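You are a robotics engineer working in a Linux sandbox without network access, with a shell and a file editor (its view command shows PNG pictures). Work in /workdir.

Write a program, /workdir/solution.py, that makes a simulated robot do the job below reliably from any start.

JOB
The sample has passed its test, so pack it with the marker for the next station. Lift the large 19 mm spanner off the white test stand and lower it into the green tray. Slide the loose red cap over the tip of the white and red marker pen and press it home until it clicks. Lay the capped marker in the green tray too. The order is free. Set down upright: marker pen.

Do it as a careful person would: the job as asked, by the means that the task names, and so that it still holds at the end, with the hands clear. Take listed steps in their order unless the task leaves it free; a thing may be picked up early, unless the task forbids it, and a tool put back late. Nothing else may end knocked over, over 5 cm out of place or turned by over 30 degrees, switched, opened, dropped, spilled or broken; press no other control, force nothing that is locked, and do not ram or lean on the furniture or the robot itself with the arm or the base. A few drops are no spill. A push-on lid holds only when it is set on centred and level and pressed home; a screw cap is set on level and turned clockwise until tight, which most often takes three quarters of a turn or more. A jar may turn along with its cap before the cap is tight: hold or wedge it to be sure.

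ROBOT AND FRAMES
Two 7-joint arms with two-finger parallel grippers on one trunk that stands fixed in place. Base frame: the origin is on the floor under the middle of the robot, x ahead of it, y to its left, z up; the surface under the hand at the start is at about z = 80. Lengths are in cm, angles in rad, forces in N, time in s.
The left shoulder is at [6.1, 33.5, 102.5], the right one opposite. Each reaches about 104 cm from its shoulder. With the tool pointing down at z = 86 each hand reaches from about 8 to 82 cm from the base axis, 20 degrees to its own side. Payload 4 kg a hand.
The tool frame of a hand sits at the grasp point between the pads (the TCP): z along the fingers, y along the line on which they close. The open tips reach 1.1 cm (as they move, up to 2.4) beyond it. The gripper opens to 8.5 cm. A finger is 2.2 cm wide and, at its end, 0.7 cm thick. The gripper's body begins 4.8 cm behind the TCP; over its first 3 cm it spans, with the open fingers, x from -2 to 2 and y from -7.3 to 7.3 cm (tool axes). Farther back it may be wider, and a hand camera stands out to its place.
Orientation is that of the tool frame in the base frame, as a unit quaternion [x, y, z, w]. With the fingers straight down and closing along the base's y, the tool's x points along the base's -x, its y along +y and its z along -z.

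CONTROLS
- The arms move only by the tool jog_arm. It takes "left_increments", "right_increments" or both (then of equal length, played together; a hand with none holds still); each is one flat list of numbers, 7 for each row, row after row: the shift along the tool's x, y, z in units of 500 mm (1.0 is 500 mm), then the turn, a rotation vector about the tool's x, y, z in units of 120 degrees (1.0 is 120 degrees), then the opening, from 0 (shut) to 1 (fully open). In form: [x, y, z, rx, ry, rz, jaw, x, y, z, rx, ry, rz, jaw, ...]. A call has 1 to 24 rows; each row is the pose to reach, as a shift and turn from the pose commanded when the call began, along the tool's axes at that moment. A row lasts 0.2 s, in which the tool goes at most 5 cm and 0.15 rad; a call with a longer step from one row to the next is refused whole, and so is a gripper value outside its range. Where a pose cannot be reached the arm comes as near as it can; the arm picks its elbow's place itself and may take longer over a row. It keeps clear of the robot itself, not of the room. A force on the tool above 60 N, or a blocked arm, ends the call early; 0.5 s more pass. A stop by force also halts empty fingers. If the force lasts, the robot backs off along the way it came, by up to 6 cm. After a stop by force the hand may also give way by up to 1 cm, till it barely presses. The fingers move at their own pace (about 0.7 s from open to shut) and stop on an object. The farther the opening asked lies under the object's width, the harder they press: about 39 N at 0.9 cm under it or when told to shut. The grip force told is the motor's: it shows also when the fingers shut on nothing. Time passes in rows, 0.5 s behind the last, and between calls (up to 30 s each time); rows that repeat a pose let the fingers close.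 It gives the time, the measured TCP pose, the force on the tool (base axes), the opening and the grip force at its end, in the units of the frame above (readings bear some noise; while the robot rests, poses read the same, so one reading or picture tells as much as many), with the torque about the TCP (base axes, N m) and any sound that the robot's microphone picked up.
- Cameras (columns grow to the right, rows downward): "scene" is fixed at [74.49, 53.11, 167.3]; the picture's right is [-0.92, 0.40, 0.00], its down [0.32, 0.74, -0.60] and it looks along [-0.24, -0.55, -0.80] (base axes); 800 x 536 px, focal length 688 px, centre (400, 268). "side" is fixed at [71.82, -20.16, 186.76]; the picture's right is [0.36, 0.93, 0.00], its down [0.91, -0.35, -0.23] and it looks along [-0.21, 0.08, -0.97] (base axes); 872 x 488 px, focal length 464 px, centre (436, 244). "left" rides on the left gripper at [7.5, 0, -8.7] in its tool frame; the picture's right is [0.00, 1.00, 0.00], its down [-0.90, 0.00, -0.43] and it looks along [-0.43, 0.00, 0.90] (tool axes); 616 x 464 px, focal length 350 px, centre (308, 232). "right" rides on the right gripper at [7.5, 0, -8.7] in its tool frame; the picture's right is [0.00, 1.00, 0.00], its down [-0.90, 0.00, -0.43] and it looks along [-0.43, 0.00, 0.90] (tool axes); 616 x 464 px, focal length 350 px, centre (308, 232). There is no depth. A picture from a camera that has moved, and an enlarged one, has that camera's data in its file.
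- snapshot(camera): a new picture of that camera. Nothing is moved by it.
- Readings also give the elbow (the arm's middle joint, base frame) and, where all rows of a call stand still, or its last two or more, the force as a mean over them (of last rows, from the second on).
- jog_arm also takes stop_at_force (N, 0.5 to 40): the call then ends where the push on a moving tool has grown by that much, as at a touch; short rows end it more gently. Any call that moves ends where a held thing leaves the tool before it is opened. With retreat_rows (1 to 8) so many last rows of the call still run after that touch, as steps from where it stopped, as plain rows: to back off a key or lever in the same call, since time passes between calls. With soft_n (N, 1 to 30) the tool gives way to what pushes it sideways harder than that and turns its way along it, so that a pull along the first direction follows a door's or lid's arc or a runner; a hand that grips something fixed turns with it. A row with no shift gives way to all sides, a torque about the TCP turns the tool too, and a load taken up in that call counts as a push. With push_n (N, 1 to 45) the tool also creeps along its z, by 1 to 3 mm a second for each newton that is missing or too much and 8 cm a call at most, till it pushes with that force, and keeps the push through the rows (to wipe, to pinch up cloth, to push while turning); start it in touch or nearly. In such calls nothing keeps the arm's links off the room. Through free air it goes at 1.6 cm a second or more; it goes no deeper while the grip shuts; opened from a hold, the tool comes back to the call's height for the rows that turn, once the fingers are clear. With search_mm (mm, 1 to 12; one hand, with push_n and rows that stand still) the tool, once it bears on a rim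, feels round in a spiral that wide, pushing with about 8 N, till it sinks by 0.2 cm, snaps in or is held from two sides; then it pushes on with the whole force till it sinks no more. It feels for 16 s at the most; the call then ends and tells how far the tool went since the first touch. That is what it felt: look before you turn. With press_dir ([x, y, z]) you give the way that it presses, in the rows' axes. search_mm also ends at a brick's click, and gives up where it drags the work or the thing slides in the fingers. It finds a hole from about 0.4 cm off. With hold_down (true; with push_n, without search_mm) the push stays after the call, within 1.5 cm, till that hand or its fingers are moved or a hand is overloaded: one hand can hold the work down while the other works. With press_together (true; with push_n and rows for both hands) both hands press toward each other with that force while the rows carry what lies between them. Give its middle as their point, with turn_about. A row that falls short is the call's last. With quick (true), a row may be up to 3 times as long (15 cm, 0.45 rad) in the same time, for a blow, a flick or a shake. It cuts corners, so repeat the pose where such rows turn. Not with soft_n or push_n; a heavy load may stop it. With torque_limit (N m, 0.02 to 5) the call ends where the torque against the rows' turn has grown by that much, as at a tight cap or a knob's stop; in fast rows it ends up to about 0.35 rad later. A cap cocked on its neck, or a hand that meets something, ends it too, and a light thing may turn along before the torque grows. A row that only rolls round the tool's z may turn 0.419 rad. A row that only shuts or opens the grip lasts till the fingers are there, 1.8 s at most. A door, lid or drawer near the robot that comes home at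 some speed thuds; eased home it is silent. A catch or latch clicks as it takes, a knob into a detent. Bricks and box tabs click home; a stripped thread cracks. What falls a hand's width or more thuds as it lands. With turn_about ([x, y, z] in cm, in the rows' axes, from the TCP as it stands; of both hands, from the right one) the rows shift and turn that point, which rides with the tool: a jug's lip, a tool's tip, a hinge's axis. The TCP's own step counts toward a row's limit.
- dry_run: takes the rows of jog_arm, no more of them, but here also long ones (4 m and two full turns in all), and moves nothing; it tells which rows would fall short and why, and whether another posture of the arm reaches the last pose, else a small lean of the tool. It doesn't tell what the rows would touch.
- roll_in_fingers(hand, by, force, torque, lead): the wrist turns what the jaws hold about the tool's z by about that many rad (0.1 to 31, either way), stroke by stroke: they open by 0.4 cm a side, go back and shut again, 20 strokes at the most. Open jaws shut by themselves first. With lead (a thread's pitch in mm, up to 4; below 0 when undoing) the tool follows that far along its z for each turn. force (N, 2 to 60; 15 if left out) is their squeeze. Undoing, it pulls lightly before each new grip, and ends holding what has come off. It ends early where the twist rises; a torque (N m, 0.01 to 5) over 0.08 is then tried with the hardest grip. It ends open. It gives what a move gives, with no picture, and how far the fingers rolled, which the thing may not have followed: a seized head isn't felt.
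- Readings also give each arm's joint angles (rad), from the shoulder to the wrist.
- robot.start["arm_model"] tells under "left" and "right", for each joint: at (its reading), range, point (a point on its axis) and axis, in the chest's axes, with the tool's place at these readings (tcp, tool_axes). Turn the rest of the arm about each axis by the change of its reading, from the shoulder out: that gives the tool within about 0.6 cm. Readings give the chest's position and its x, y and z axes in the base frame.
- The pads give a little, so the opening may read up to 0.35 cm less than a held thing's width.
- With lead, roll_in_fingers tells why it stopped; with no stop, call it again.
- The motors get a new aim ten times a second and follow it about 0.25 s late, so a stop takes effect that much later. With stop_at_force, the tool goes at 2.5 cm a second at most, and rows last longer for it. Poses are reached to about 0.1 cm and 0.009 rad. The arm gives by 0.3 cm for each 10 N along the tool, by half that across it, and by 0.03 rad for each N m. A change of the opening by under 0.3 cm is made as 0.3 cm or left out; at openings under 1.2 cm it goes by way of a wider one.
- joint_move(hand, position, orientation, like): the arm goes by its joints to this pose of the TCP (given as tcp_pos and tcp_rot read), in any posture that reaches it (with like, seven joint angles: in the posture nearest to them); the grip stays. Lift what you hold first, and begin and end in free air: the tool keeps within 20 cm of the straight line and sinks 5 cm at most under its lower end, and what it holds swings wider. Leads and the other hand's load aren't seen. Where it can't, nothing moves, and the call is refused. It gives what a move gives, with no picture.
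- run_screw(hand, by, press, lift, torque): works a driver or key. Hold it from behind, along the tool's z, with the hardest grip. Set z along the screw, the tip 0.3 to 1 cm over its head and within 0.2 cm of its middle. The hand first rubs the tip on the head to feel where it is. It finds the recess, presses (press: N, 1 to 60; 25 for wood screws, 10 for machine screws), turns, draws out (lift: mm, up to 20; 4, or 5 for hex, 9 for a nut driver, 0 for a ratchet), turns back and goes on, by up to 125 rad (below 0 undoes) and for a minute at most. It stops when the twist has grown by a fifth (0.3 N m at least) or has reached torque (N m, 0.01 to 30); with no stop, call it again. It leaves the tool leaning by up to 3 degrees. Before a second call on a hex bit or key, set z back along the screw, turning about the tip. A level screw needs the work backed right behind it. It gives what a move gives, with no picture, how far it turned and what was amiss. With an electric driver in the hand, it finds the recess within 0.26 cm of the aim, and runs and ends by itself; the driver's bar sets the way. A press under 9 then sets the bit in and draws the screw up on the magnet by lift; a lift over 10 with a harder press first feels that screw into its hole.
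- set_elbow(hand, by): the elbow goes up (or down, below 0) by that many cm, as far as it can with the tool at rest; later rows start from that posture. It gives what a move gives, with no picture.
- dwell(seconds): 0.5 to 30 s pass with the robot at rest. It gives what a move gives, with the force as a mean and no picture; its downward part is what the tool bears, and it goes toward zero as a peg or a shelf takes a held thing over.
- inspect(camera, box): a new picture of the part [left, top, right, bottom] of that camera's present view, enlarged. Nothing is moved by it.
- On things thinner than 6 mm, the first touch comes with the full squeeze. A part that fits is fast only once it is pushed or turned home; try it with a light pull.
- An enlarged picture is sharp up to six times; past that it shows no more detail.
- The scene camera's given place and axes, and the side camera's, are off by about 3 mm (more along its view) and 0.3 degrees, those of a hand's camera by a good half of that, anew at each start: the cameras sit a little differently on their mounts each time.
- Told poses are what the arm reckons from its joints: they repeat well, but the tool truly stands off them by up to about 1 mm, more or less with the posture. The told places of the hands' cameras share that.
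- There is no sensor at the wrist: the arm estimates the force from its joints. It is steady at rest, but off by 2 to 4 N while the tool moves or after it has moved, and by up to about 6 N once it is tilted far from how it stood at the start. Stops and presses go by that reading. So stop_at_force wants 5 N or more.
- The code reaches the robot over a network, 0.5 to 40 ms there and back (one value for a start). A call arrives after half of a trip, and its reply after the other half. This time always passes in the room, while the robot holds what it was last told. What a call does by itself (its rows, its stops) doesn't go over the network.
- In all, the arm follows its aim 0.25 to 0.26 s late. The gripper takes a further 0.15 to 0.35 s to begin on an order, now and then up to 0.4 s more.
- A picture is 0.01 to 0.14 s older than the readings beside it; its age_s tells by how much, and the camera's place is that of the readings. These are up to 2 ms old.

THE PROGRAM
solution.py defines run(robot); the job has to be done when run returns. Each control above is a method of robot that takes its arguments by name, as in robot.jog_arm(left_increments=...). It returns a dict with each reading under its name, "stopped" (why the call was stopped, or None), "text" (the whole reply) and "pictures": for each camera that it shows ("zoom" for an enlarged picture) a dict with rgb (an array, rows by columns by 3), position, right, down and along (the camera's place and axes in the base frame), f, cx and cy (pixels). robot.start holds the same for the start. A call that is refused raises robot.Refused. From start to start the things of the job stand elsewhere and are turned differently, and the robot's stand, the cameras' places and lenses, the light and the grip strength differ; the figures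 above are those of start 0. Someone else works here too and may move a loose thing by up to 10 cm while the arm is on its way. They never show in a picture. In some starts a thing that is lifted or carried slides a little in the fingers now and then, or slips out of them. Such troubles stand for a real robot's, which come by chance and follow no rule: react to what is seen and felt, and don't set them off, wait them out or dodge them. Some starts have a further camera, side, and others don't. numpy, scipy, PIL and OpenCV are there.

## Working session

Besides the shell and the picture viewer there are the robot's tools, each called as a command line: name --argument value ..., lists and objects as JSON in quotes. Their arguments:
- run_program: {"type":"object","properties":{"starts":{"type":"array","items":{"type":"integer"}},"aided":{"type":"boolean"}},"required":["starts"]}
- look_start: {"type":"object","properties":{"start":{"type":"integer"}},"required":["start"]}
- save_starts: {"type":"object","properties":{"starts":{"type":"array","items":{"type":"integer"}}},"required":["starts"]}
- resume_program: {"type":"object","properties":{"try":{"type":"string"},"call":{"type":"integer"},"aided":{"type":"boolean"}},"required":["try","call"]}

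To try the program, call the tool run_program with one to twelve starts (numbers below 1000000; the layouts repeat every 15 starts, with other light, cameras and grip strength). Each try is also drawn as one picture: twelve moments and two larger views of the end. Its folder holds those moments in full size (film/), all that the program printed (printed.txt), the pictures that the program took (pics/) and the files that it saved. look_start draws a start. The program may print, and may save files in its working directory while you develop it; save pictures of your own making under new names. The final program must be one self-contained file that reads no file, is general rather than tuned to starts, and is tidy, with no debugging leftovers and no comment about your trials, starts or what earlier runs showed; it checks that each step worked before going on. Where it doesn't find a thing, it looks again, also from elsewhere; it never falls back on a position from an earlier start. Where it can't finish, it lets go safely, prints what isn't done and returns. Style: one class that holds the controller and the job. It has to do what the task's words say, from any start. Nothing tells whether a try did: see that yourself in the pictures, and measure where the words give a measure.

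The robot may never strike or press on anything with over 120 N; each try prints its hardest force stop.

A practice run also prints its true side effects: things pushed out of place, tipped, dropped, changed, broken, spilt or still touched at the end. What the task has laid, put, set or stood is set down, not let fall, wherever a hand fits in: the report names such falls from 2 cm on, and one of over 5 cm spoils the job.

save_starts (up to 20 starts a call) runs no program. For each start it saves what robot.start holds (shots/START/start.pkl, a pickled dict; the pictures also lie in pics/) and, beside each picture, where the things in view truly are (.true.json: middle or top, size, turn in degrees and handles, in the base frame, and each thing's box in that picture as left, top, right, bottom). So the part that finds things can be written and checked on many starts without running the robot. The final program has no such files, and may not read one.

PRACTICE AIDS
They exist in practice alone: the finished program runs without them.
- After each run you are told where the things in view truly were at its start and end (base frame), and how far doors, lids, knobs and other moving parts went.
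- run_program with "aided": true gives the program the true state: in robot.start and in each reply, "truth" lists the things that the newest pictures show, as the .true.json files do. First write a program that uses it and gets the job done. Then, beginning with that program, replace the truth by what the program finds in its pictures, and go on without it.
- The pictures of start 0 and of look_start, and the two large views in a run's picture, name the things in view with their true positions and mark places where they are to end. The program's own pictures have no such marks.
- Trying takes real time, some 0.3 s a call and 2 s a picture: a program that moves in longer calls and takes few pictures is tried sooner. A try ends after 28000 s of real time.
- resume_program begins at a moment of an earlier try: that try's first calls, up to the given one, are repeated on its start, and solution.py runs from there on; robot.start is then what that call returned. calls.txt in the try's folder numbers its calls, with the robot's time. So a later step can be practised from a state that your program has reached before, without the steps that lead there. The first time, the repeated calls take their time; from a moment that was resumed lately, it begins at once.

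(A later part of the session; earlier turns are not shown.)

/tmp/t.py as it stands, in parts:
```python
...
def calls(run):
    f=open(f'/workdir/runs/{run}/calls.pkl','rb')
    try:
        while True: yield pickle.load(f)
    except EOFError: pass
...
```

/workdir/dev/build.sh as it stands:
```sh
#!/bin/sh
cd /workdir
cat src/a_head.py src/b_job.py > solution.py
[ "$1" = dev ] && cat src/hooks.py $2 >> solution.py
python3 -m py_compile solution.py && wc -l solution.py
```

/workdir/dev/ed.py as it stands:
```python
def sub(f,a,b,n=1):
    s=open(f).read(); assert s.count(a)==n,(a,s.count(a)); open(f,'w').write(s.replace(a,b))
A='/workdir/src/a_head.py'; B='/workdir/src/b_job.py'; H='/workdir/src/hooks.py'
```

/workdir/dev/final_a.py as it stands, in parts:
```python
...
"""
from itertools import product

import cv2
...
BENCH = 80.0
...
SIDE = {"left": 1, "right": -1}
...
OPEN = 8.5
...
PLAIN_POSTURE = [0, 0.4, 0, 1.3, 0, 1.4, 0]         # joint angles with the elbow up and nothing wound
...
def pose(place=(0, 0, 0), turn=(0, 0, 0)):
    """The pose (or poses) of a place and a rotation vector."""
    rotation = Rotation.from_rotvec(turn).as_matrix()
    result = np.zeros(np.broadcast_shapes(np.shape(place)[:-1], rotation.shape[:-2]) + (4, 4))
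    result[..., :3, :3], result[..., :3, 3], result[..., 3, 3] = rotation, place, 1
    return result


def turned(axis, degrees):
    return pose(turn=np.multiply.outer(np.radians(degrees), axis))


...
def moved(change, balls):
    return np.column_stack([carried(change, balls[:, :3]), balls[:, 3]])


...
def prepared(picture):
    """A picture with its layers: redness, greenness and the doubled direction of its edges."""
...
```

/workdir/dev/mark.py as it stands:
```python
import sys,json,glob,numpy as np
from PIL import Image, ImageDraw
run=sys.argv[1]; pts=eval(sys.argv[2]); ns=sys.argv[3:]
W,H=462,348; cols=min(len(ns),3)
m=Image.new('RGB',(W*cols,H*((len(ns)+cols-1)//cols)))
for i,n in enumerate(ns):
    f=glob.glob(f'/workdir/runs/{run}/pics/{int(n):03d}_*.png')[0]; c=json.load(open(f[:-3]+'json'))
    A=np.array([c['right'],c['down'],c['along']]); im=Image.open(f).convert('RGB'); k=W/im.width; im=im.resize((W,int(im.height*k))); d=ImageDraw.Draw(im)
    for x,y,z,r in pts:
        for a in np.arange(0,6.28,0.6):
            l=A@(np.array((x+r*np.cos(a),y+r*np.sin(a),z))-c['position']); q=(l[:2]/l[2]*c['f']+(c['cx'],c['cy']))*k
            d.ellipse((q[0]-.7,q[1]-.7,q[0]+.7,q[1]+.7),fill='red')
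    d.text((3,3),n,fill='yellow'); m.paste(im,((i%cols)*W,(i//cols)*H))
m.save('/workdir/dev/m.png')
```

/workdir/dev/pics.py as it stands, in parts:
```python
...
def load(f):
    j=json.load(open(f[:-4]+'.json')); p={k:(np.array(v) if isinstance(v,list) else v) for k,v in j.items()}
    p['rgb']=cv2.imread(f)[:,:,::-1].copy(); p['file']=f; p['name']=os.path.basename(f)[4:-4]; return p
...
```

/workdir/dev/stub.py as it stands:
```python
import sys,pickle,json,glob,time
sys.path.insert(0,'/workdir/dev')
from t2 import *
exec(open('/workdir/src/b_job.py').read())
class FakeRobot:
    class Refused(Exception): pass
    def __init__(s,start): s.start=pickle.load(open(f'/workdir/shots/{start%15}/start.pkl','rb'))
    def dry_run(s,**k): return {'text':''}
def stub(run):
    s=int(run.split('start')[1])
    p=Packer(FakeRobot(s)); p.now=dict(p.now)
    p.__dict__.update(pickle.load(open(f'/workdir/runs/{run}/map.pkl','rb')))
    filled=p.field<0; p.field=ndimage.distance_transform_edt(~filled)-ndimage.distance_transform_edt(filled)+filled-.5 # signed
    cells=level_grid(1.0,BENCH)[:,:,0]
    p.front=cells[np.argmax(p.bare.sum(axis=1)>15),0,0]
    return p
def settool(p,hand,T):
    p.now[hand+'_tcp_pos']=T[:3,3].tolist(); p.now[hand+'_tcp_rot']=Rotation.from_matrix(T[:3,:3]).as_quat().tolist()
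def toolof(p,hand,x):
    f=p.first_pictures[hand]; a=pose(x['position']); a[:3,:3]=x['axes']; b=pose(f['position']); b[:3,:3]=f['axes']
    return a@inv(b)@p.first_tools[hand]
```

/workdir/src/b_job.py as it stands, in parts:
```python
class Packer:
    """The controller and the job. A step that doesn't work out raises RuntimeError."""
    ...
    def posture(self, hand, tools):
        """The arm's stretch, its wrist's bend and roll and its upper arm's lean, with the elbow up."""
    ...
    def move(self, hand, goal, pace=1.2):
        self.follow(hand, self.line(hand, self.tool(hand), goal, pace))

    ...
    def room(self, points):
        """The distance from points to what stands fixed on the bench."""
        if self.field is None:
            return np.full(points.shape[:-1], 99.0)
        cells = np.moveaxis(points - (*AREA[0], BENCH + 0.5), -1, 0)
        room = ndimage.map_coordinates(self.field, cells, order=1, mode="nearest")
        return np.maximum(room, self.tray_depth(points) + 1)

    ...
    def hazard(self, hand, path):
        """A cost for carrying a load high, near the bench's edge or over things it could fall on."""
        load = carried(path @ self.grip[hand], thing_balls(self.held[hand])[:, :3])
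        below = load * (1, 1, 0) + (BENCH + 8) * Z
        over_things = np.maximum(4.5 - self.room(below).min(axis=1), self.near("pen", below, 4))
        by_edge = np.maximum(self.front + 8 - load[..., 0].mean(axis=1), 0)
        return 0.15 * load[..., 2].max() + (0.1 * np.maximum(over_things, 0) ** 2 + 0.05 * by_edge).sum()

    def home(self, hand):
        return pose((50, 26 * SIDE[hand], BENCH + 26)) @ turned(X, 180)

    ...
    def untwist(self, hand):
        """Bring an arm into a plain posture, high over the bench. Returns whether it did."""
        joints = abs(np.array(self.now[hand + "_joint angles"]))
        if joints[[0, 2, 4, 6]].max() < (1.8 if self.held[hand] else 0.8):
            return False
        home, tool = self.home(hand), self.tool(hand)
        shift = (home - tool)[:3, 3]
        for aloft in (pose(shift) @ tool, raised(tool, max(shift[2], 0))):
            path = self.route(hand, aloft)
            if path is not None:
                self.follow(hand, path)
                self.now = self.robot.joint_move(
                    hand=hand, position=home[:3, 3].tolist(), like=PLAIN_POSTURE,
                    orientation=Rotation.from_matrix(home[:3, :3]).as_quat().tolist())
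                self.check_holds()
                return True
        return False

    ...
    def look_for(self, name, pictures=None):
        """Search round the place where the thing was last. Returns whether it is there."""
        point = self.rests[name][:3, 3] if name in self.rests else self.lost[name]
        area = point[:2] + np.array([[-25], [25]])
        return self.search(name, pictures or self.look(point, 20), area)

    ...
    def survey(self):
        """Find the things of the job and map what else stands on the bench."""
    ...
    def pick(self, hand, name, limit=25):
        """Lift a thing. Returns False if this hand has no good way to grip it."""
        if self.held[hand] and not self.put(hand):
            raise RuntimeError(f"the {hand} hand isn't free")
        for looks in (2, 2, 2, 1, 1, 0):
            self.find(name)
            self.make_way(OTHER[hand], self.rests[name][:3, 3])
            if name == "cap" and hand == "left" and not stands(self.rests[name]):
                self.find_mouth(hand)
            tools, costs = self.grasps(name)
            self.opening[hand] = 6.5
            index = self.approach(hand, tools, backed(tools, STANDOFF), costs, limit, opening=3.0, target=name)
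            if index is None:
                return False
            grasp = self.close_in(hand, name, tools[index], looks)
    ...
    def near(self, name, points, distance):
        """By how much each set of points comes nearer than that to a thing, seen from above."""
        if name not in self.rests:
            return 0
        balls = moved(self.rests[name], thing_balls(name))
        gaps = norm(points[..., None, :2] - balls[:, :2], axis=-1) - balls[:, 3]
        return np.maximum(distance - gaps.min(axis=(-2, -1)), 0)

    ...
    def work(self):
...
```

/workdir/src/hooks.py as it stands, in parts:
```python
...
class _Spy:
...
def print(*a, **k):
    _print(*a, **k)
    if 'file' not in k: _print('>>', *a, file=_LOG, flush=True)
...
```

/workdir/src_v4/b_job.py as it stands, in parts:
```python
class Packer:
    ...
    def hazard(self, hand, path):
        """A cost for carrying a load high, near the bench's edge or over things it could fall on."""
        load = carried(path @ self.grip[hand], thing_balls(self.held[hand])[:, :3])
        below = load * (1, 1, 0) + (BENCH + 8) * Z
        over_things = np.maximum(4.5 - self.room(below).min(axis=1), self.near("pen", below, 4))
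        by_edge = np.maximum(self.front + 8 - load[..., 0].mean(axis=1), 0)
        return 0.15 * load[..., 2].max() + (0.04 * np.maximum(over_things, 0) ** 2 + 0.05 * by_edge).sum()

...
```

View /workdir/dev/m.png

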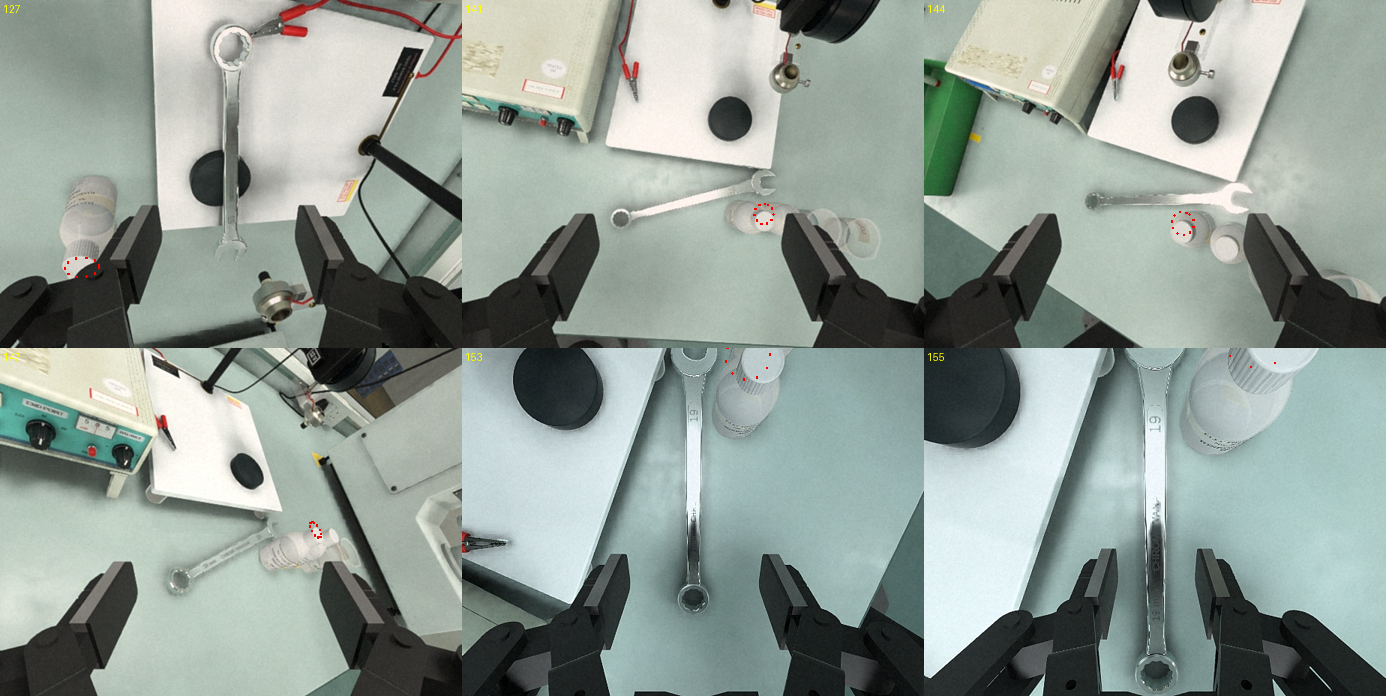

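```bash
cd /workdir/dev; cat > t9sum.sh <<'E'
OMP_NUM_THREADS=1 python3 t9.py "024_start111 020_start15 020_start20 020_start41 019_start34 020_start40 020_start27 020_start42 020_start43 020_start44 019_start31 019_start33 019_start37" ${1:-2} > t9.out
awk '{k=$1; if($3=="no"){s[k]=s[k]" | none"; next}; s[k]=s[k]" | "$3" b"$7" f"$9" h"$11" c"$13" z"$15} END{for(k in s)print k,s[k]}' t9.out | sort
E
python3 - <<'E'
from ed import *
sub(B, 'np.maximum(4.5 - self.room(below).min(axis=1), self.near("pen", below, 4))', 'np.maximum(8 - self.room(below).min(axis=1), 1.5 * self.near("pen", below, 4))')
sub(B, '0.1 * np.maximum(over_things', '0.04 * np.maximum(over_things')
E
sh t9sum.sh 3
```

```text
019_start31  | tray=0 b6.0 f8.2 h6.4 c0.0 z88 | tray=0 b6.3 f8.5 h6.4 c0.0 z88 | tray=0 b3.1 f5.3 h6.4 c0.0 z88
019_start33  | tray=0 b4.4 f6.6 h6.4 c0.0 z88 | tray=0 b4.5 f6.7 h6.6 c0.0 z88 | tray=0 b2.7 f4.9 h6.4 c0.0 z88
019_start34  | tray=0 b3.8 f6.0 h6.4 c0.0 z88 | tray=0 b6.2 f8.4 h6.6 c0.0 z88 | tray=0 b5.2 f7.4 h6.4 c0.0 z88
019_start37  | tray=0 b5.3 f7.5 h6.4 c0.1 z88 | tray=0 b3.9 f6.1 h6.4 c0.0 z88 | tray=0 b3.8 f6.0 h6.5 c0.0 z88
020_start15  | tray=1 b7.2 f8.8 h4.4 c0.4 z90 | tray=1 b7.9 f8.8 h2.4 c0.1 z93 | tray=1 b7.5 f7.6 h2.9 c0.0 z95
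020_start20  | tray=0 b3.0 f5.2 h6.4 c0.5 z88 | tray=0 b1.8 f4.0 h6.4 c0.6 z88 | tray=0 b4.3 f0.7 h4.9 c0.3 z94
020_start27  | tray=0 b5.2 f7.4 h6.4 c0.0 z88 | tray=0 b6.1 f8.3 h6.4 c0.0 z88 | tray=0 b3.6 f4.8 h4.6 c0.0 z90
020_start40  | tray=0 b3.0 f5.2 h6.4 c0.0 z88 | tray=0 b3.0 f5.2 h6.4 c0.0 z88 | tray=0 b2.9 f5.1 h6.4 c0.1 z88
020_start41  | tray=1 b7.0 f8.6 h4.4 c0.1 z90 | tray=1 b8.1 f9.0 h2.5 c0.2 z93 | tray=1 b6.2 f7.6 h4.4 c0.0 z90
020_start42  | tray=0 b7.0 f9.2 h6.4 c0.0 z88 | tray=0 b6.0 f8.2 h6.4 c0.0 z88 | tray=0 b5.9 f6.7 h2.6 c0.1 z92
020_start43  | tray=0 b7.6 f9.8 h6.4 c0.0 z88 | tray=0 b7.5 f9.7 h6.4 c0.0 z88 | tray=0 b7.4 f9.0 h4.6 c1.3 z90
020_start44  | tray=0 b4.8 f7.0 h6.4 c0.0 z88 | tray=0 b6.5 f8.7 h6.4 c0.0 z88 | tray=0 b5.9 f8.1 h6.5 c0.0 z88
024_start111  | tray=0 b5.1 f7.3 h6.4 c0.5 z88 | tray=0 b5.8 f8.0 h6.4 c0.2 z88 | tray=0 b5.7 f6.7 h1.7 c0.2 z93
```

save_starts --starts '[117,119]'

```text
shots/117: start.pkl, pics/000_scene.true.json, pics/000_right.true.json, pics/000_left.true.json, pics/000_side.true.json
shots/119: start.pkl, pics/000_scene.true.json, pics/000_right.true.json, pics/000_left.true.json, pics/000_side.true.json
```

```bash
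cd /workdir; cat src/x_cap.py src/x_flip.py; python3 dev/mark.py 025_start117 "[]" 270 271 307
```

```text
class _Stop(Exception): pass
_n=[0]
_sj=Packer.sight_joint
def _sj2(self):
    _sj(self); _n[0]+=1
    if _n[0]>=3: raise _Stop()
Packer.sight_joint=_sj2

_plain_check = Packer.check_tray
_forced = []
def _check(self):
    _plain_check(self)
    if not _forced: _forced.append(1); self.face_down = True
Packer.check_tray = _check
```

```bash
cd /workdir; sed -n 1,20p dev/pics.py; cat > src/x_resume.py <<'E'

import glob as _glob, json as _json
from PIL import Image as _Image
def _pic(run, n, cam='*'):
    f = _glob.glob(f'/workdir/runs/{run}/pics/{n:03d}_{cam}.png')[0]
    c = _json.load(open(f[:-3] + 'json'))
    return prepared({**{k: np.array(v) if isinstance(v, list) else v for k, v in c.items()}, 'rgb': np.array(_Image.open(f).convert('RGB'))})
def run(robot):
    spy = _Spy(robot); now = robot.start
    spy.start = _pickle.load(open(f'/workdir/shots/{_RUN.split("start")[1]}/start.pkl', 'rb'))
    p = Packer(spy)
    names = sorted(f.split('/')[-1][:-4] for f in _glob.glob(f'/workdir/runs/{_RUN}/pics/*.png'))
    hands = [n for n in names if not n.startswith('000')][:4]
    p.sweep = lambda posts: [_pic(_RUN, int(n[:3]), n[4:]) for n in hands]
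    p.snapshot = lambda cam: [_pic(_RUN, int(n[:3]), cam) for n in names if n[4:] == cam][1]
    p.survey(); del p.sweep, p.snapshot
    p.survey = lambda: None
    p.now = now; p.opening = {h: min(now[h + '_width'], OPEN) for h in SIDE}
    try:
        _state(p); p.work()
    except Exception: print(_tb.format_exc()[-1200:])
    print('calls', spy.n, 'pictures', spy.pics, 'time', spy.t)
E
cat > src/x_117.py <<'E'
_RUN = '025_start117'
def _state(p):
    p.capped = True; p.rests.pop('cap'); p.rests.pop('marker'); p.set_down.add('pen')
    p.rests['pen'] = pose((72, 41, 86.3)) @ turned(Y, -90)
    p.rests.pop('spanner'); p.lost['spanner'] = np.array([68, -22, 82.])
    p.look_for('spanner', [_pic(_RUN, n) for n in (141, 144, 147)])
E
dev/build.sh dev "src/x_resume.py src/x_117.py"
```

```text
import json,glob,numpy as np,cv2,os
def load(f):
    j=json.load(open(f[:-4]+'.json')); p={k:(np.array(v) if isinstance(v,list) else v) for k,v in j.items()}
    p['rgb']=cv2.imread(f)[:,:,::-1].copy(); p['file']=f; p['name']=os.path.basename(f)[4:-4]; return p
def run(d): return [load(f) for f in sorted(glob.glob(f'/workdir/runs/{d}/pics/*.png'))]
def grid(ims,cols,w,out='/workdir/dev/m.png'):
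    ims=[cv2.resize(i if i.ndim==3 else np.dstack([i]*3),(w,int(i.shape[0]*w/i.shape[1])),interpolation=cv2.INTER_AREA) for i in ims]
    h=max(i.shape[0] for i in ims); W=np.zeros((h*((len(ims)+cols-1)//cols),w*cols,3),np.uint8)
    for k,i in enumerate(ims): W[(k//cols)*h:(k//cols)*h+i.shape[0],(k%cols)*w:(k%cols+1)*w]=i
    cv2.imwrite(out,W[:,:,::-1])
def proj(p,P):
    d=np.asarray(P,float)-p['position']; z=d@p['along']
    return np.stack([p['cx']+p['f']*(d@p['right'])/z,p['cy']+p['f']*(d@p['down'])/z],-1)
def rect(p,o,a,b,ra,rb,k):
    A,B=np.meshgrid(np.arange(ra[0],ra[1],1/k),np.arange(rb[0],rb[1],1/k))
    uv=proj(p,o+A[...,None]*a+B[...,None]*b).astype(np.float32)-.5
    im=cv2.remap(p['rgb'],uv[...,0],uv[...,1],cv2.INTER_CUBIC)
    for x in range(int(np.ceil(ra[0])),int(ra[1])+1):
        for y in range(int(np.ceil(rb[0])),int(rb[1])+1):
            cv2.circle(im,(int((x-ra[0])*k),int((y-rb[0])*k)),2 if x%5 or y%5 else 4,(255,0,0),-1)
1526 solution.py
```

resume_program --try "025_start117" --call 124 --aided true

```text
start 117: the program ran to its end; ended at 549 s after 229 calls; force stops 0; side effects: none; picture: runs/027_start117/film.png
truly, at the start (base frame, cm): spanner middle [78.2, -22.9, 85.6], turned -82.0 degrees; pass tray top [62.5, 34.2, 80.4], turned -176.0 degrees; marker pen middle [61.9, -1.9, 80.9], turned -90.0 degrees; pass tray middle [62.5, 34.2, 83.0], turned -176.0 degrees; anvil middle [57.8, -75.0, 112.9], slid to -0.0 (shut -3.0, open 3.5); stop key middle [73.7, 10.0, 87.9], slid to -0.0 (shut 0.0, open 0.2); handwheel middle [57.4, -75.0, 100.9], turned to -0.0 degrees (shut -1350.0, open 1560.0); save key middle [73.4, 10.0, 85.7], slid to -0.0 (shut 0.0, open 0.2); left tilt foot middle [73.4, 20.5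, 81.9], turned to -0.0 degrees (shut 0.0, open 95.0); start key middle [73.3, 8.1, 85.7], slid to -0.0 (shut 0.0, open 0.2); end point knob middle [72.5, 3.1, 86.3], turned to 0.0 degrees (shut -60.0, open 60.0); balance knob middle [72.4, -3.3, 86.5], turned to 0.0 degrees (shut -120.0, open 120.0); marker cap middle [55.9, -12.0, 82.2], turned -90.0 degrees; right tilt foot middle [72.7, -4.3, 81.9], turned to -0.0 degrees (shut 0.0, open 95.0); thickness meter middle [85.2, 7.8, 84.9], turned -92.0 degrees; waste beaker middle [63.5, -44.6, 83.1], turned -140.0 degrees
truly, at the end (base frame, cm): spanner middle [62.3, 34.0, 80.9], turned -28.0 degrees; pass tray top [62.5, 34.2, 80.4], turned -176.0 degrees; marker pen middle [72.0, 41.0, 86.3], turned 14.0 degrees; bottle cap middle [64.7, -33.0, 88.8], turned -98.0 degrees; marker cap middle [72.1, 41.0, 91.4], turned 82.0 degrees; bottle cap middle [64.4, -28.3, 88.8], turned -123.0 degrees; chrome electrolyte bottle middle [64.7, -33.0, 84.7], turned -98.0 degrees; water beaker middle [64.0, -38.4, 83.1], turned -138.0 degrees; waste beaker middle [63.5, -44.6, 83.1], turned -140.0 degrees; pass tray middle [62.5, 34.2, 83.0], turned -176.0 degrees; nickel electrolyte bottle middle [64.4, -28.3, 84.7], turned -123.0 degrees; test cell middle [81.3, -25.4, 97.1], slid to -0.2 (shut -0.2, open 0.4); test head middle [87.0, -23.7, 101.9], slid to 9.0 (shut 0.0, open 10.0); rubber pad middle [77.5, -23.8, 84.5], turned -90.0 degrees; anvil middle [57.8, -75.0, 112.9], slid to -0.0 (shut -3.0, open 3.5); left tilt foot middle [73.4, 20.5, 81.9], turned to -0.0 degrees (shut 0.0, open 95.0)
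truly, parts that move: anvil slides from -30 (shut) to 35 (open) mm: -0 at the start, -0 to -0 on the way, -0 at the end; stop key slides from 0 (shut) to 2 (open) mm: -0 at the start, -0 to -0 on the way, -0 at the end; handwheel turns from -1350 (shut) to 1560 (open) degrees: -0 at the start, -0 to -0 on the way, -0 at the end; save key slides from 0 (shut) to 2 (open) mm: -0 at the start, -0 to -0 on the way, -0 at the end; left tilt foot turns from 0 (shut) to 95 (open) degrees: -0 at the start, -0 to -0 on the way, -0 at the end; start key slides from 0 (shut) to 2 (open) mm: -0 at the start, -0 to -0 on the way, -0 at the end; end point knob turns from -60 (shut) to 60 (open) degrees: 0 at the start, 0 to 0 on the way, 0 at the end; balance knob turns from -120 (shut) to 120 (open) degrees: 0 at the start, 0 to 0 on the way, 0 at the end
Setback: it found no way there; nothing moved.
Setback: it found no way there; nothing moved.
Setback: it found no way there; nothing moved.
Setback: it found no way there; nothing moved.
Setback: it found no way there; nothing moved.
Setback: it found no way there; nothing moved.
Setback: the spanner slipped out of the left hand.
Done.
calls 229 pictures 20 time 549.0
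```

```bash
cd /workdir; grep -v 'stop_at_force\|sight_joint' runs/027_start117/log.txt | cut -c1-200 | sed -n 6,24p; python3 - <<'E'
import pickle
f=open('/workdir/runs/027_start117/calls.pkl','rb'); k=0
try:
  while 1:
    n,name,kw,r=pickle.load(f)
    if name=='jog_arm' and n<45 or name=='jog_arm' and 120<n<135: print(n,'LR'['right_increments' in kw],r['left_tcp_pos'],r['left_tcp_rot'],r['left_joint angles'],r['left_elbow'])
    if name=='dry_run' and 'short' in r['text'] and k<3: k+=1; print(n,r['text'][:600])
except EOFError: pass
E
```

```text
#0 0s search spanner (65.75 -21.51 80.50 h-68.4 e0.0) [0.29, 0.05, 0.11, 0.31, 0.31, 0.29, 0.21] n3 true None cpu 3.6
#5 230s search spanner (65.80 -21.53 80.50 h-68.5 e0.0) [0.35] n1 true ([65.9, -21.6, 80.5], -68.0, 0, 5) cpu 0.1
#7 232s search spanner (65.77 -21.53 80.50 h-68.7 e0.0) [0.28] n1 true ([65.9, -21.6, 80.5], -68.0, 0, 7) cpu 0.1
#7 232s close_in left spanner tool (65.12 -19.86 82.68 h-68.7 e20.0) z [ 0.12 -0.32 -0.94] in thing [-1.79  0.    2.18] crowd 0.00 cpu 0.4
#11 237s seize left spanner (65.77 -21.53 80.50 h-68.7 e0.0) z [ 0.12 -0.31 -0.94] F [0.4, 0.8, 1.1] w 1.56 cpu 0.0
#13 243s pick left spanner True grip (0.89 0.00 2.74 h-0.0 e19.7) w 1.56 cpu 1.0
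   #14 dry left hand would fall short: (row 8: joint 5, 7 at its end (1 is at the shoulder); short by 0.7 cm and 0.157 rad; another posture o
   #15 dry left hand would fall short: (row 10: joint 5, 7 at its end (1 is at the shoulder); short by 0.8 cm and 0.192 rad; another posture 
   #16 dry left hand would fall short: (row 9: joint 5, 7 at its end (1 is at the shoulder); short by 2.1 cm and 0.436 rad; another posture o
   #17 dry left hand would fall short: (row 15: joint 5, 7 at its end (1 is at the shoulder); short by 1.2 cm and 0.262 rad; another posture 
   #18 dry left hand would fall short: (row 8: joint 5, 7 at its end (1 is at the shoulder); short by 0.5 cm and 0.122 rad; another posture o
   #19 dry left hand would fall short: (row 10: joint 5, 7 at its end (1 is at the shoulder); short by 0.9 cm and 0.192 rad; another posture 
   #20 dry left hand would fall short: (row 9: joint 5, 7 at its end (1 is at the shoulder); short by 1.8 cm and 0.419 rad; another posture o
   #21 dry left hand would fall short: (row 15: joint 5, 7 at its end (1 is at the shoulder); short by 1.2 cm and 0.244 rad; another posture 
   #22 dry left hand would fall short: (row 10: joint 5, 7 at its end (1 is at the shoulder); short by 0.5 cm and 0.122 rad; another posture 
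   #23 dry left hand would fall short: (row 8: joint 5, 7 at its end (1 is at the shoulder); short by 0.6 cm and 0.14 rad; another posture of
   #24 dry left hand would fall short: (row 9: joint 5, 7 at its end (1 is at the shoulder); short by 2.2 cm and 0.436 rad; another posture o
   #25 dry left hand would fall short: (row 15: joint 5, 7 at its end (1 is at the shoulder); short by 1.4 cm and 0.297 rad; another posture 
   #26 dry left hand would fall short: (row 10: joint 5, 7 at its end (1 is at the shoulder); short by 0.7 cm and 0.192 rad; another posture 
2 R [57.44, 39.09, 108.94] [0.969, 0.0, 0.231, 0.09] [-1.014, 0.353, -0.991, 1.583, -3.058, -0.908, -3.06] [12.71, 45.28, 142.22]
4 L [63.61, -15.99, 93.9] [0.815, -0.553, 0.144, 0.095] [0.463, 1.052, -0.641, 0.654, -2.719, -1.215, -2.759] [38.82, 17.41, 123.72]
6 L [64.59, -18.51, 86.93] [0.813, -0.556, 0.141, 0.1] [0.499, 1.18, -0.634, 0.592, -2.697, -1.148, -2.745] [40.28, 15.01, 118.81]
8 L [64.53, -18.36, 86.9] [0.813, -0.556, 0.147, 0.097] [0.49, 1.166, -0.632, 0.635, -2.69, -1.115, -2.756] [40.29, 15.39, 119.4]
9 L [65.16, -19.83, 82.66] [0.813, -0.555, 0.141, 0.099] [0.525, 1.262, -0.628, 0.538, -2.681, -1.115, -2.737] [40.89, 13.5, 115.59]
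10 L [65.04, -19.89, 82.66] [0.813, -0.556, 0.142, 0.096] [0.529, 1.257, -0.625, 0.55, -2.676, -1.107, -2.745] [40.81, 13.51, 115.79]
11 L [65.05, -19.92, 82.78] [0.813, -0.556, 0.142, 0.096] [0.529, 1.255, -0.625, 0.55, -2.676, -1.108, -2.745] [40.8, 13.4, 115.91]
12 L [62.98, -12.17, 82.94] [0.813, -0.556, 0.143, 0.097] [0.339, 1.086, -0.644, 0.998, -2.665, -0.892, -2.787] [41.21, 21.31, 122.41]
13 L [63.02, -12.17, 85.54] [0.813, -0.556, 0.144, 0.096] [0.34, 1.058, -0.656, 0.969, -2.676, -0.946, -2.782] [40.58, 21.4, 123.41]
14 left hand would fall short: row 8, 9, 10, 11, 12, 13, 14, 15, 16, 17, 18, 19, 20, 21, 22 (row 8: joint 5, 7 at its end (1 is at the shoulder); short by 0.7 cm and 0.157 rad; another posture of the arm reaches the last pose)
15 left hand would fall short: row 10, 11, 12, 13, 14, 15, 16, 17, 18, 19, 20, 21, 22 (row 10: joint 5, 7 at its end (1 is at the shoulder); short by 0.8 cm and 0.192 rad; another posture of the arm reaches the last pose)
16 left hand would fall short: row 9, 10, 11, 12, 13, 14, 15, 16, 17, 18, 19, 20, 21, 22 (row 9: joint 5, 7 at its end (1 is at the shoulder); short by 2.1 cm and 0.436 rad; another posture of the arm reaches the last pose)
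31 L [50.99, 22.72, 104.09] [0.813, -0.555, 0.144, 0.098] [-0.789, 0.581, -1.3, 1.593, -2.803, -1.127, -2.442] [21.21, 49.71, 138.0]
32 L [50.03, 25.99, 106.0] [0.814, -0.554, 0.144, 0.097] [-0.909, 0.578, -1.382, 1.574, -2.805, -1.201, -2.395] [19.0, 51.39, 138.11]
127 L [49.91, 26.02, 105.94] [0.814, -0.555, 0.144, 0.097] [-0.915, 0.576, -1.384, 1.58, -2.808, -1.199, -2.393] [18.81, 51.39, 138.1]
130 L [55.63, 4.74, 86.2] [0.782, -0.599, 0.138, 0.103] [-0.15, 0.888, -0.942, 1.578, -2.499, -0.766, -2.744] [37.8, 38.58, 129.4]
134 L [55.57, 4.65, 86.51] [0.784, -0.601, 0.126, 0.094] [-0.126, 0.881, -0.934, 1.553, -2.503, -0.808, -2.751] [37.78, 37.79, 129.6]
```

```bash
cd /workdir; python3 - <<'E'
import pickle,glob
for g in sorted(glob.glob('/workdir/runs/0[12]*/calls.pkl')):
    f=open(g,'rb'); fl={'left':[],'right':[]}; jm=[]
    try:
      while 1:
        n,name,kw,r=pickle.load(f)
        if name=='joint_move': jm.append((n,kw['hand'][0],r[kw['hand']+'_joint angles']))
        for h in fl:
            if h+'_joint angles' in r and r[h+'_joint angles'][5]<-0.3: fl[h].append(n)
    except EOFError: pass
    if any(fl.values()) or jm: print(g.split('/')[-2],{h:(v[0],v[-1],len(v)) for h,v in fl.items() if v},jm[:2])
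E
cat > src/x_t.py <<'E'
_RUN = '025_start117'
def _state(p):
    p.capped = True; p.rests.pop('cap'); p.rests.pop('marker'); p.rests.pop('spanner')
    p.rests['pen'] = pose((72, 41, 86.3)) @ turned(Y, -90)
    p.work = lambda: None
    h = 'left'
    def jm(T):
        try:
            p.now = p.robot.joint_move(hand=h, position=T[:3, 3].tolist(), like=PLAIN_POSTURE, orientation=Rotation.from_matrix(T[:3, :3]).as_quat().tolist())
            print('ok', p.now[h + '_joint angles'], p.now['time_s']); return True
        except p.robot.Refused as e: print('refused', e)
    print(p.now[h + '_joint angles'])
    if jm(p.home(h)) and p.now[h + '_joint angles'][5] > 0: return
    for lean in (20, 35, 50, 65):
        T = pose((62, 30, BENCH + 32)) @ turned(Y, -lean) @ turned(X, 180)
        p.move(h, T, 3.2); print(lean, p.now[h + '_joint angles'], p.posture(h, T))
        if jm(T) and p.now[h + '_joint angles'][5] > 0: break
    p.move(h, p.home(h), 3.2); print(p.now[h + '_joint angles'])
E
dev/build.sh dev "src/x_resume.py src/x_t.py"
```

```text
017_start20 {'left': (69, 83, 9)} []
021_start46 {'left': (119, 446, 121)} [(202, 'r', [0.126, 0.332, -0.038, 1.407, 0.009, 1.407, -0.162]), (282, 'r', [0.155, 0.33, 0.002, 1.412, -0.002, 1.401, -0.152])]
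027_start117 {'left': (2, 162, 25)} [(163, 'l', [0.12, 0.328, -0.044, 1.414, 0.009, 1.398, -0.162])]
1538 solution.py
```

resume_program --try "025_start117" --call 124

```text
start 117: the program ran to its end; ended at 223 s after 1 calls; force stops 0; side effects: spanner was dropped, not set down; picture: runs/028_start117/film.png
truly, at the start (base frame, cm): spanner middle [78.2, -22.9, 85.6], turned -82.0 degrees; pass tray top [62.5, 34.2, 80.4], turned -176.0 degrees; marker pen middle [61.9, -1.9, 80.9], turned -90.0 degrees; pass tray middle [62.5, 34.2, 83.0], turned -176.0 degrees; anvil middle [57.8, -75.0, 112.9], slid to -0.0 (shut -3.0, open 3.5); stop key middle [73.7, 10.0, 87.9], slid to -0.0 (shut 0.0, open 0.2); handwheel middle [57.4, -75.0, 100.9], turned to -0.0 degrees (shut -1350.0, open 1560.0); save key middle [73.4, 10.0, 85.7], slid to -0.0 (shut 0.0, open 0.2); left tilt foot middle [73.4, 20.5, 81.9], turned to -0.0 degrees (shut 0.0, open 95.0); start key middle [73.3, 8.1, 85.7], slid to -0.0 (shut 0.0, open 0.2); end point knob middle [72.5, 3.1, 86.3], turned to 0.0 degrees (shut -60.0, open 60.0); balance knob middle [72.4, -3.3, 86.5], turned to 0.0 degrees (shut -120.0, open 120.0); marker cap middle [55.9, -12.0, 82.2], turned -90.0 degrees; right tilt foot middle [72.7, -4.3, 81.9], turned to -0.0 degrees (shut 0.0, open 95.0); thickness meter middle [85.2, 7.8, 84.9], turned -92.0 degrees; waste beaker middle [63.5, -44.6, 83.1], turned -140.0 degrees
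truly, at the end (base frame, cm): spanner middle [65.9, -21.6, 80.5], turned -68.0 degrees; pass tray top [62.5, 34.2, 80.4], turned -176.0 degrees; marker pen middle [72.0, 41.0, 86.3], turned 14.0 degrees; balance knob middle [72.4, -3.3, 86.5], turned to 0.0 degrees (shut -120.0, open 120.0); reset button middle [72.4, -0.7, 86.0], slid to -0.0 (shut 0.0, open 0.2); end point knob middle [72.5, 3.1, 86.3], turned to 0.0 degrees (shut -60.0, open 60.0); list key middle [73.5, 6.3, 87.9], slid to -0.0 (shut 0.0, open 0.2); mode key middle [73.3, 6.3, 85.7], slid to -0.0 (shut 0.0, open 0.2); right tilt foot middle [72.7, -4.3, 81.9], turned to -0.0 degrees (shut 0.0, open 95.0); start key middle [73.3, 8.1, 85.7], slid to -0.0 (shut 0.0, open 0.2); stop key middle [73.7, 10.0, 87.9], slid to -0.0 (shut 0.0, open 0.2); save key middle [73.4, 10.0, 85.7], slid to -0.0 (shut 0.0, open 0.2); bottle cap middle [64.4, -28.3, 88.8], turned -123.0 degrees; crocodile clip middle [79.9, -9.6, 84.2], turned -158.0 degrees; pass tray middle [62.5, 34.2, 83.0], turned -176.0 degrees; clip lever middle [80.9, -10.3, 84.2], turned to -0.0 degrees (shut 0.0, open 26.0)
truly, parts that move: anvil slides from -30 (shut) to 35 (open) mm: -0 at the start, -0 to -0 on the way, -0 at the end; stop key slides from 0 (shut) to 2 (open) mm: -0 at the start, -0 to -0 on the way, -0 at the end; handwheel turns from -1350 (shut) to 1560 (open) degrees: -0 at the start, -0 to -0 on the way, -0 at the end; save key slides from 0 (shut) to 2 (open) mm: -0 at the start, -0 to -0 on the way, -0 at the end; left tilt foot turns from 0 (shut) to 95 (open) degrees: -0 at the start, -0 to -0 on the way, -0 at the end; start key slides from 0 (shut) to 2 (open) mm: -0 at the start, -0 to -0 on the way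, -0 at the end; end point knob turns from -60 (shut) to 60 (open) degrees: 0 at the start, 0 to 0 on the way, 0 at the end; balance knob turns from -120 (shut) to 120 (open) degrees: 0 at the start, 0 to 0 on the way, 0 at the end
[-1.014, 0.353, -0.993, 1.583, -3.058, -0.908, -3.06]
ok [0.138, 0.332, -0.024, 1.41, 0.005, 1.403, -0.164] 223.1
calls 1 pictures 0 time 223.1
```

```bash
cd /workdir/dev; python3 - <<'E'
from ed import *
sub(A, '''from itertools import product
''', '''from contextlib import suppress
from itertools import product
''')
sub(B, '''        """Bring an arm into a plain posture, high over the bench. Returns whether it did."""''',
       '''        """Take a twisted arm high over the bench and into a plain posture. Returns whether it moved."""''')
sub(B, '''                self.now = self.robot.joint_move(
                    hand=hand, position=home[:3, 3].tolist(), like=PLAIN_POSTURE,
                    orientation=Rotation.from_matrix(home[:3, :3]).as_quat().tolist())
''', '''                with suppress(self.robot.Refused):
                    self.now = self.robot.joint_move(
                        hand=hand, position=home[:3, 3].tolist(), like=PLAIN_POSTURE,
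                        orientation=Rotation.from_matrix(home[:3, :3]).as_quat().tolist())
''')
sub(B, 'BENCH + 26)) @ turned(X, 180)', 'BENCH + 30)) @ turned(X, 180)')
sub(B, '''            raise RuntimeError(f"the {hand} hand isn't free")
''', '''            raise RuntimeError(f"the {hand} hand isn't free")
        if self.now[hand + "_joint angles"][5] < 0:     # a wrist that is bent backward has little play
            self.untwist(hand)
''')
E
cd ..; ls runs/025_start119/pics | grep png | sed 's/.png//; s/_right/R/; s/_left/L/' | tr '\n' ' '
```

```text
000L 000R 000_scene 000_side 005L 008L 013R 016R 017_scene 018_side 022L 024L 036R 039R 043R 047R 050R 054R 057R 068R 080L 083L 087L 094_zoom 098L 100L 112R 115R 118R 122R 124R 133R 140R 141L 143R 144L 151L 160L 161R 167L 168R 177L 178_zoom 187R 189R 199R 214L 216L 228L 229R 239L 240_zoom 245_zoom 
```

View /workdir/runs/025_start119/film.png

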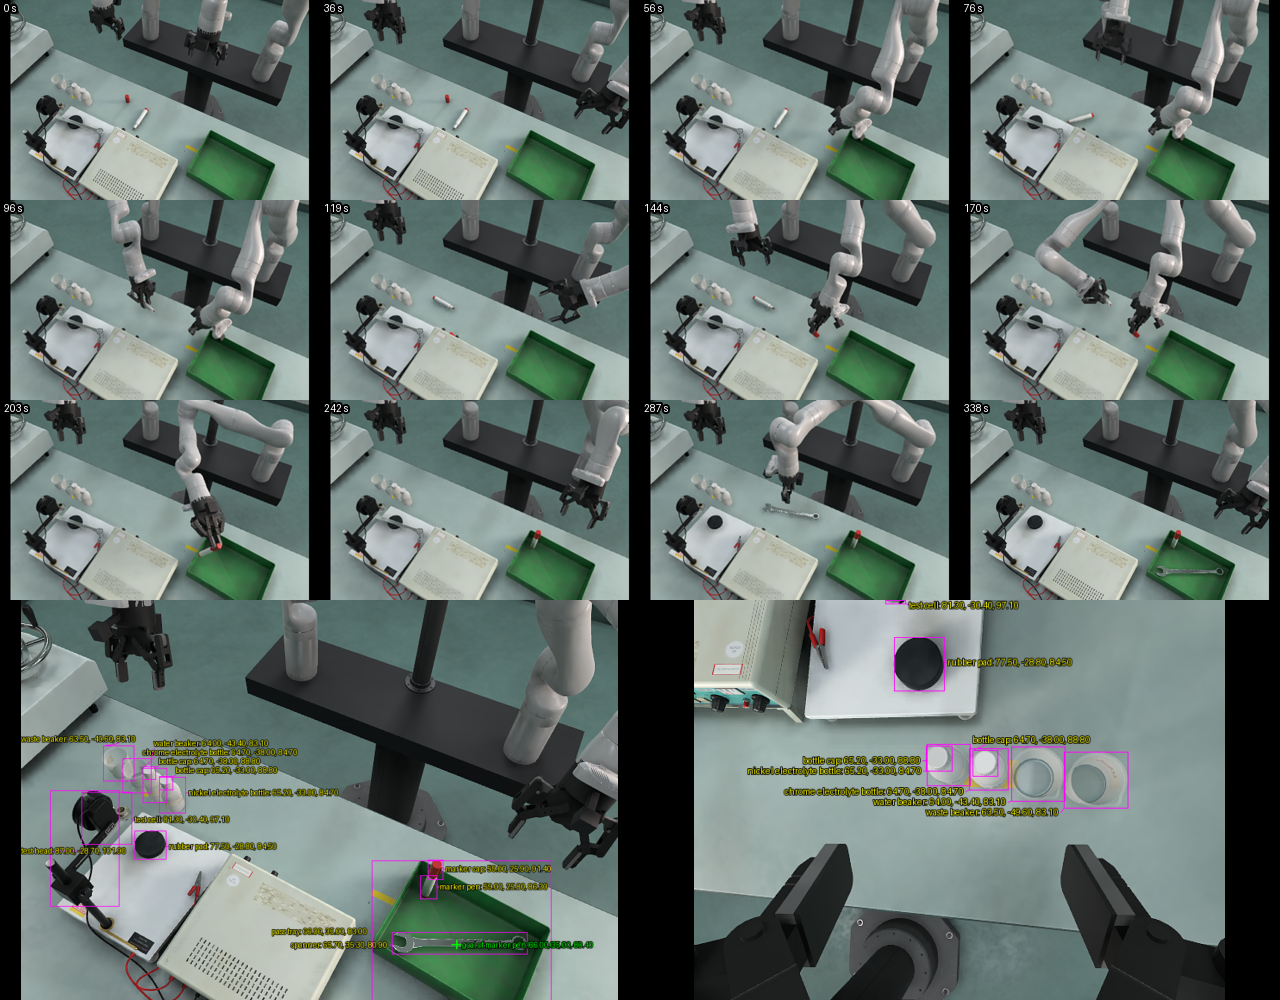

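```bash
cd /workdir; python3 dev/mark.py 025_start119 "[(71.9,-8.3,86.5,0.3)]" 57 83 87 98 100 112; for n in 098 100 054 057; do cat runs/025_start119/pics/${n}_*.json | cut -c1-170; echo; done
```

```text
{"position": [64.0, 4.67, 102.0], "right": [0.8536, -0.3235, 0.4083], "down": [-0.4832, -0.7848, 0.3881], "along": [0.1949, -0.5285, -0.8262], "f": 350.1, "cx": 308.0, "c

{"position": [66.94, 3.35, 95.03], "right": [0.8593, -0.3148, 0.4031], "down": [-0.4737, -0.7869, 0.3954], "along": [0.1928, -0.5307, -0.8253], "f": 350.1, "cx": 308.0, "

{"position": [69.45, -18.01, 103.71], "right": [-0.6887, -0.7251, -0.0005], "down": [-0.6789, 0.6446, 0.3515], "along": [-0.2545, 0.2423, -0.9362], "f": 350.1, "cx": 308.

{"position": [70.11, -18.54, 96.26], "right": [-0.6882, -0.7256, -0.0001], "down": [-0.6793, 0.6443, 0.3513], "along": [-0.2548, 0.2418, -0.9363], "f": 350.1, "cx": 308.0
```

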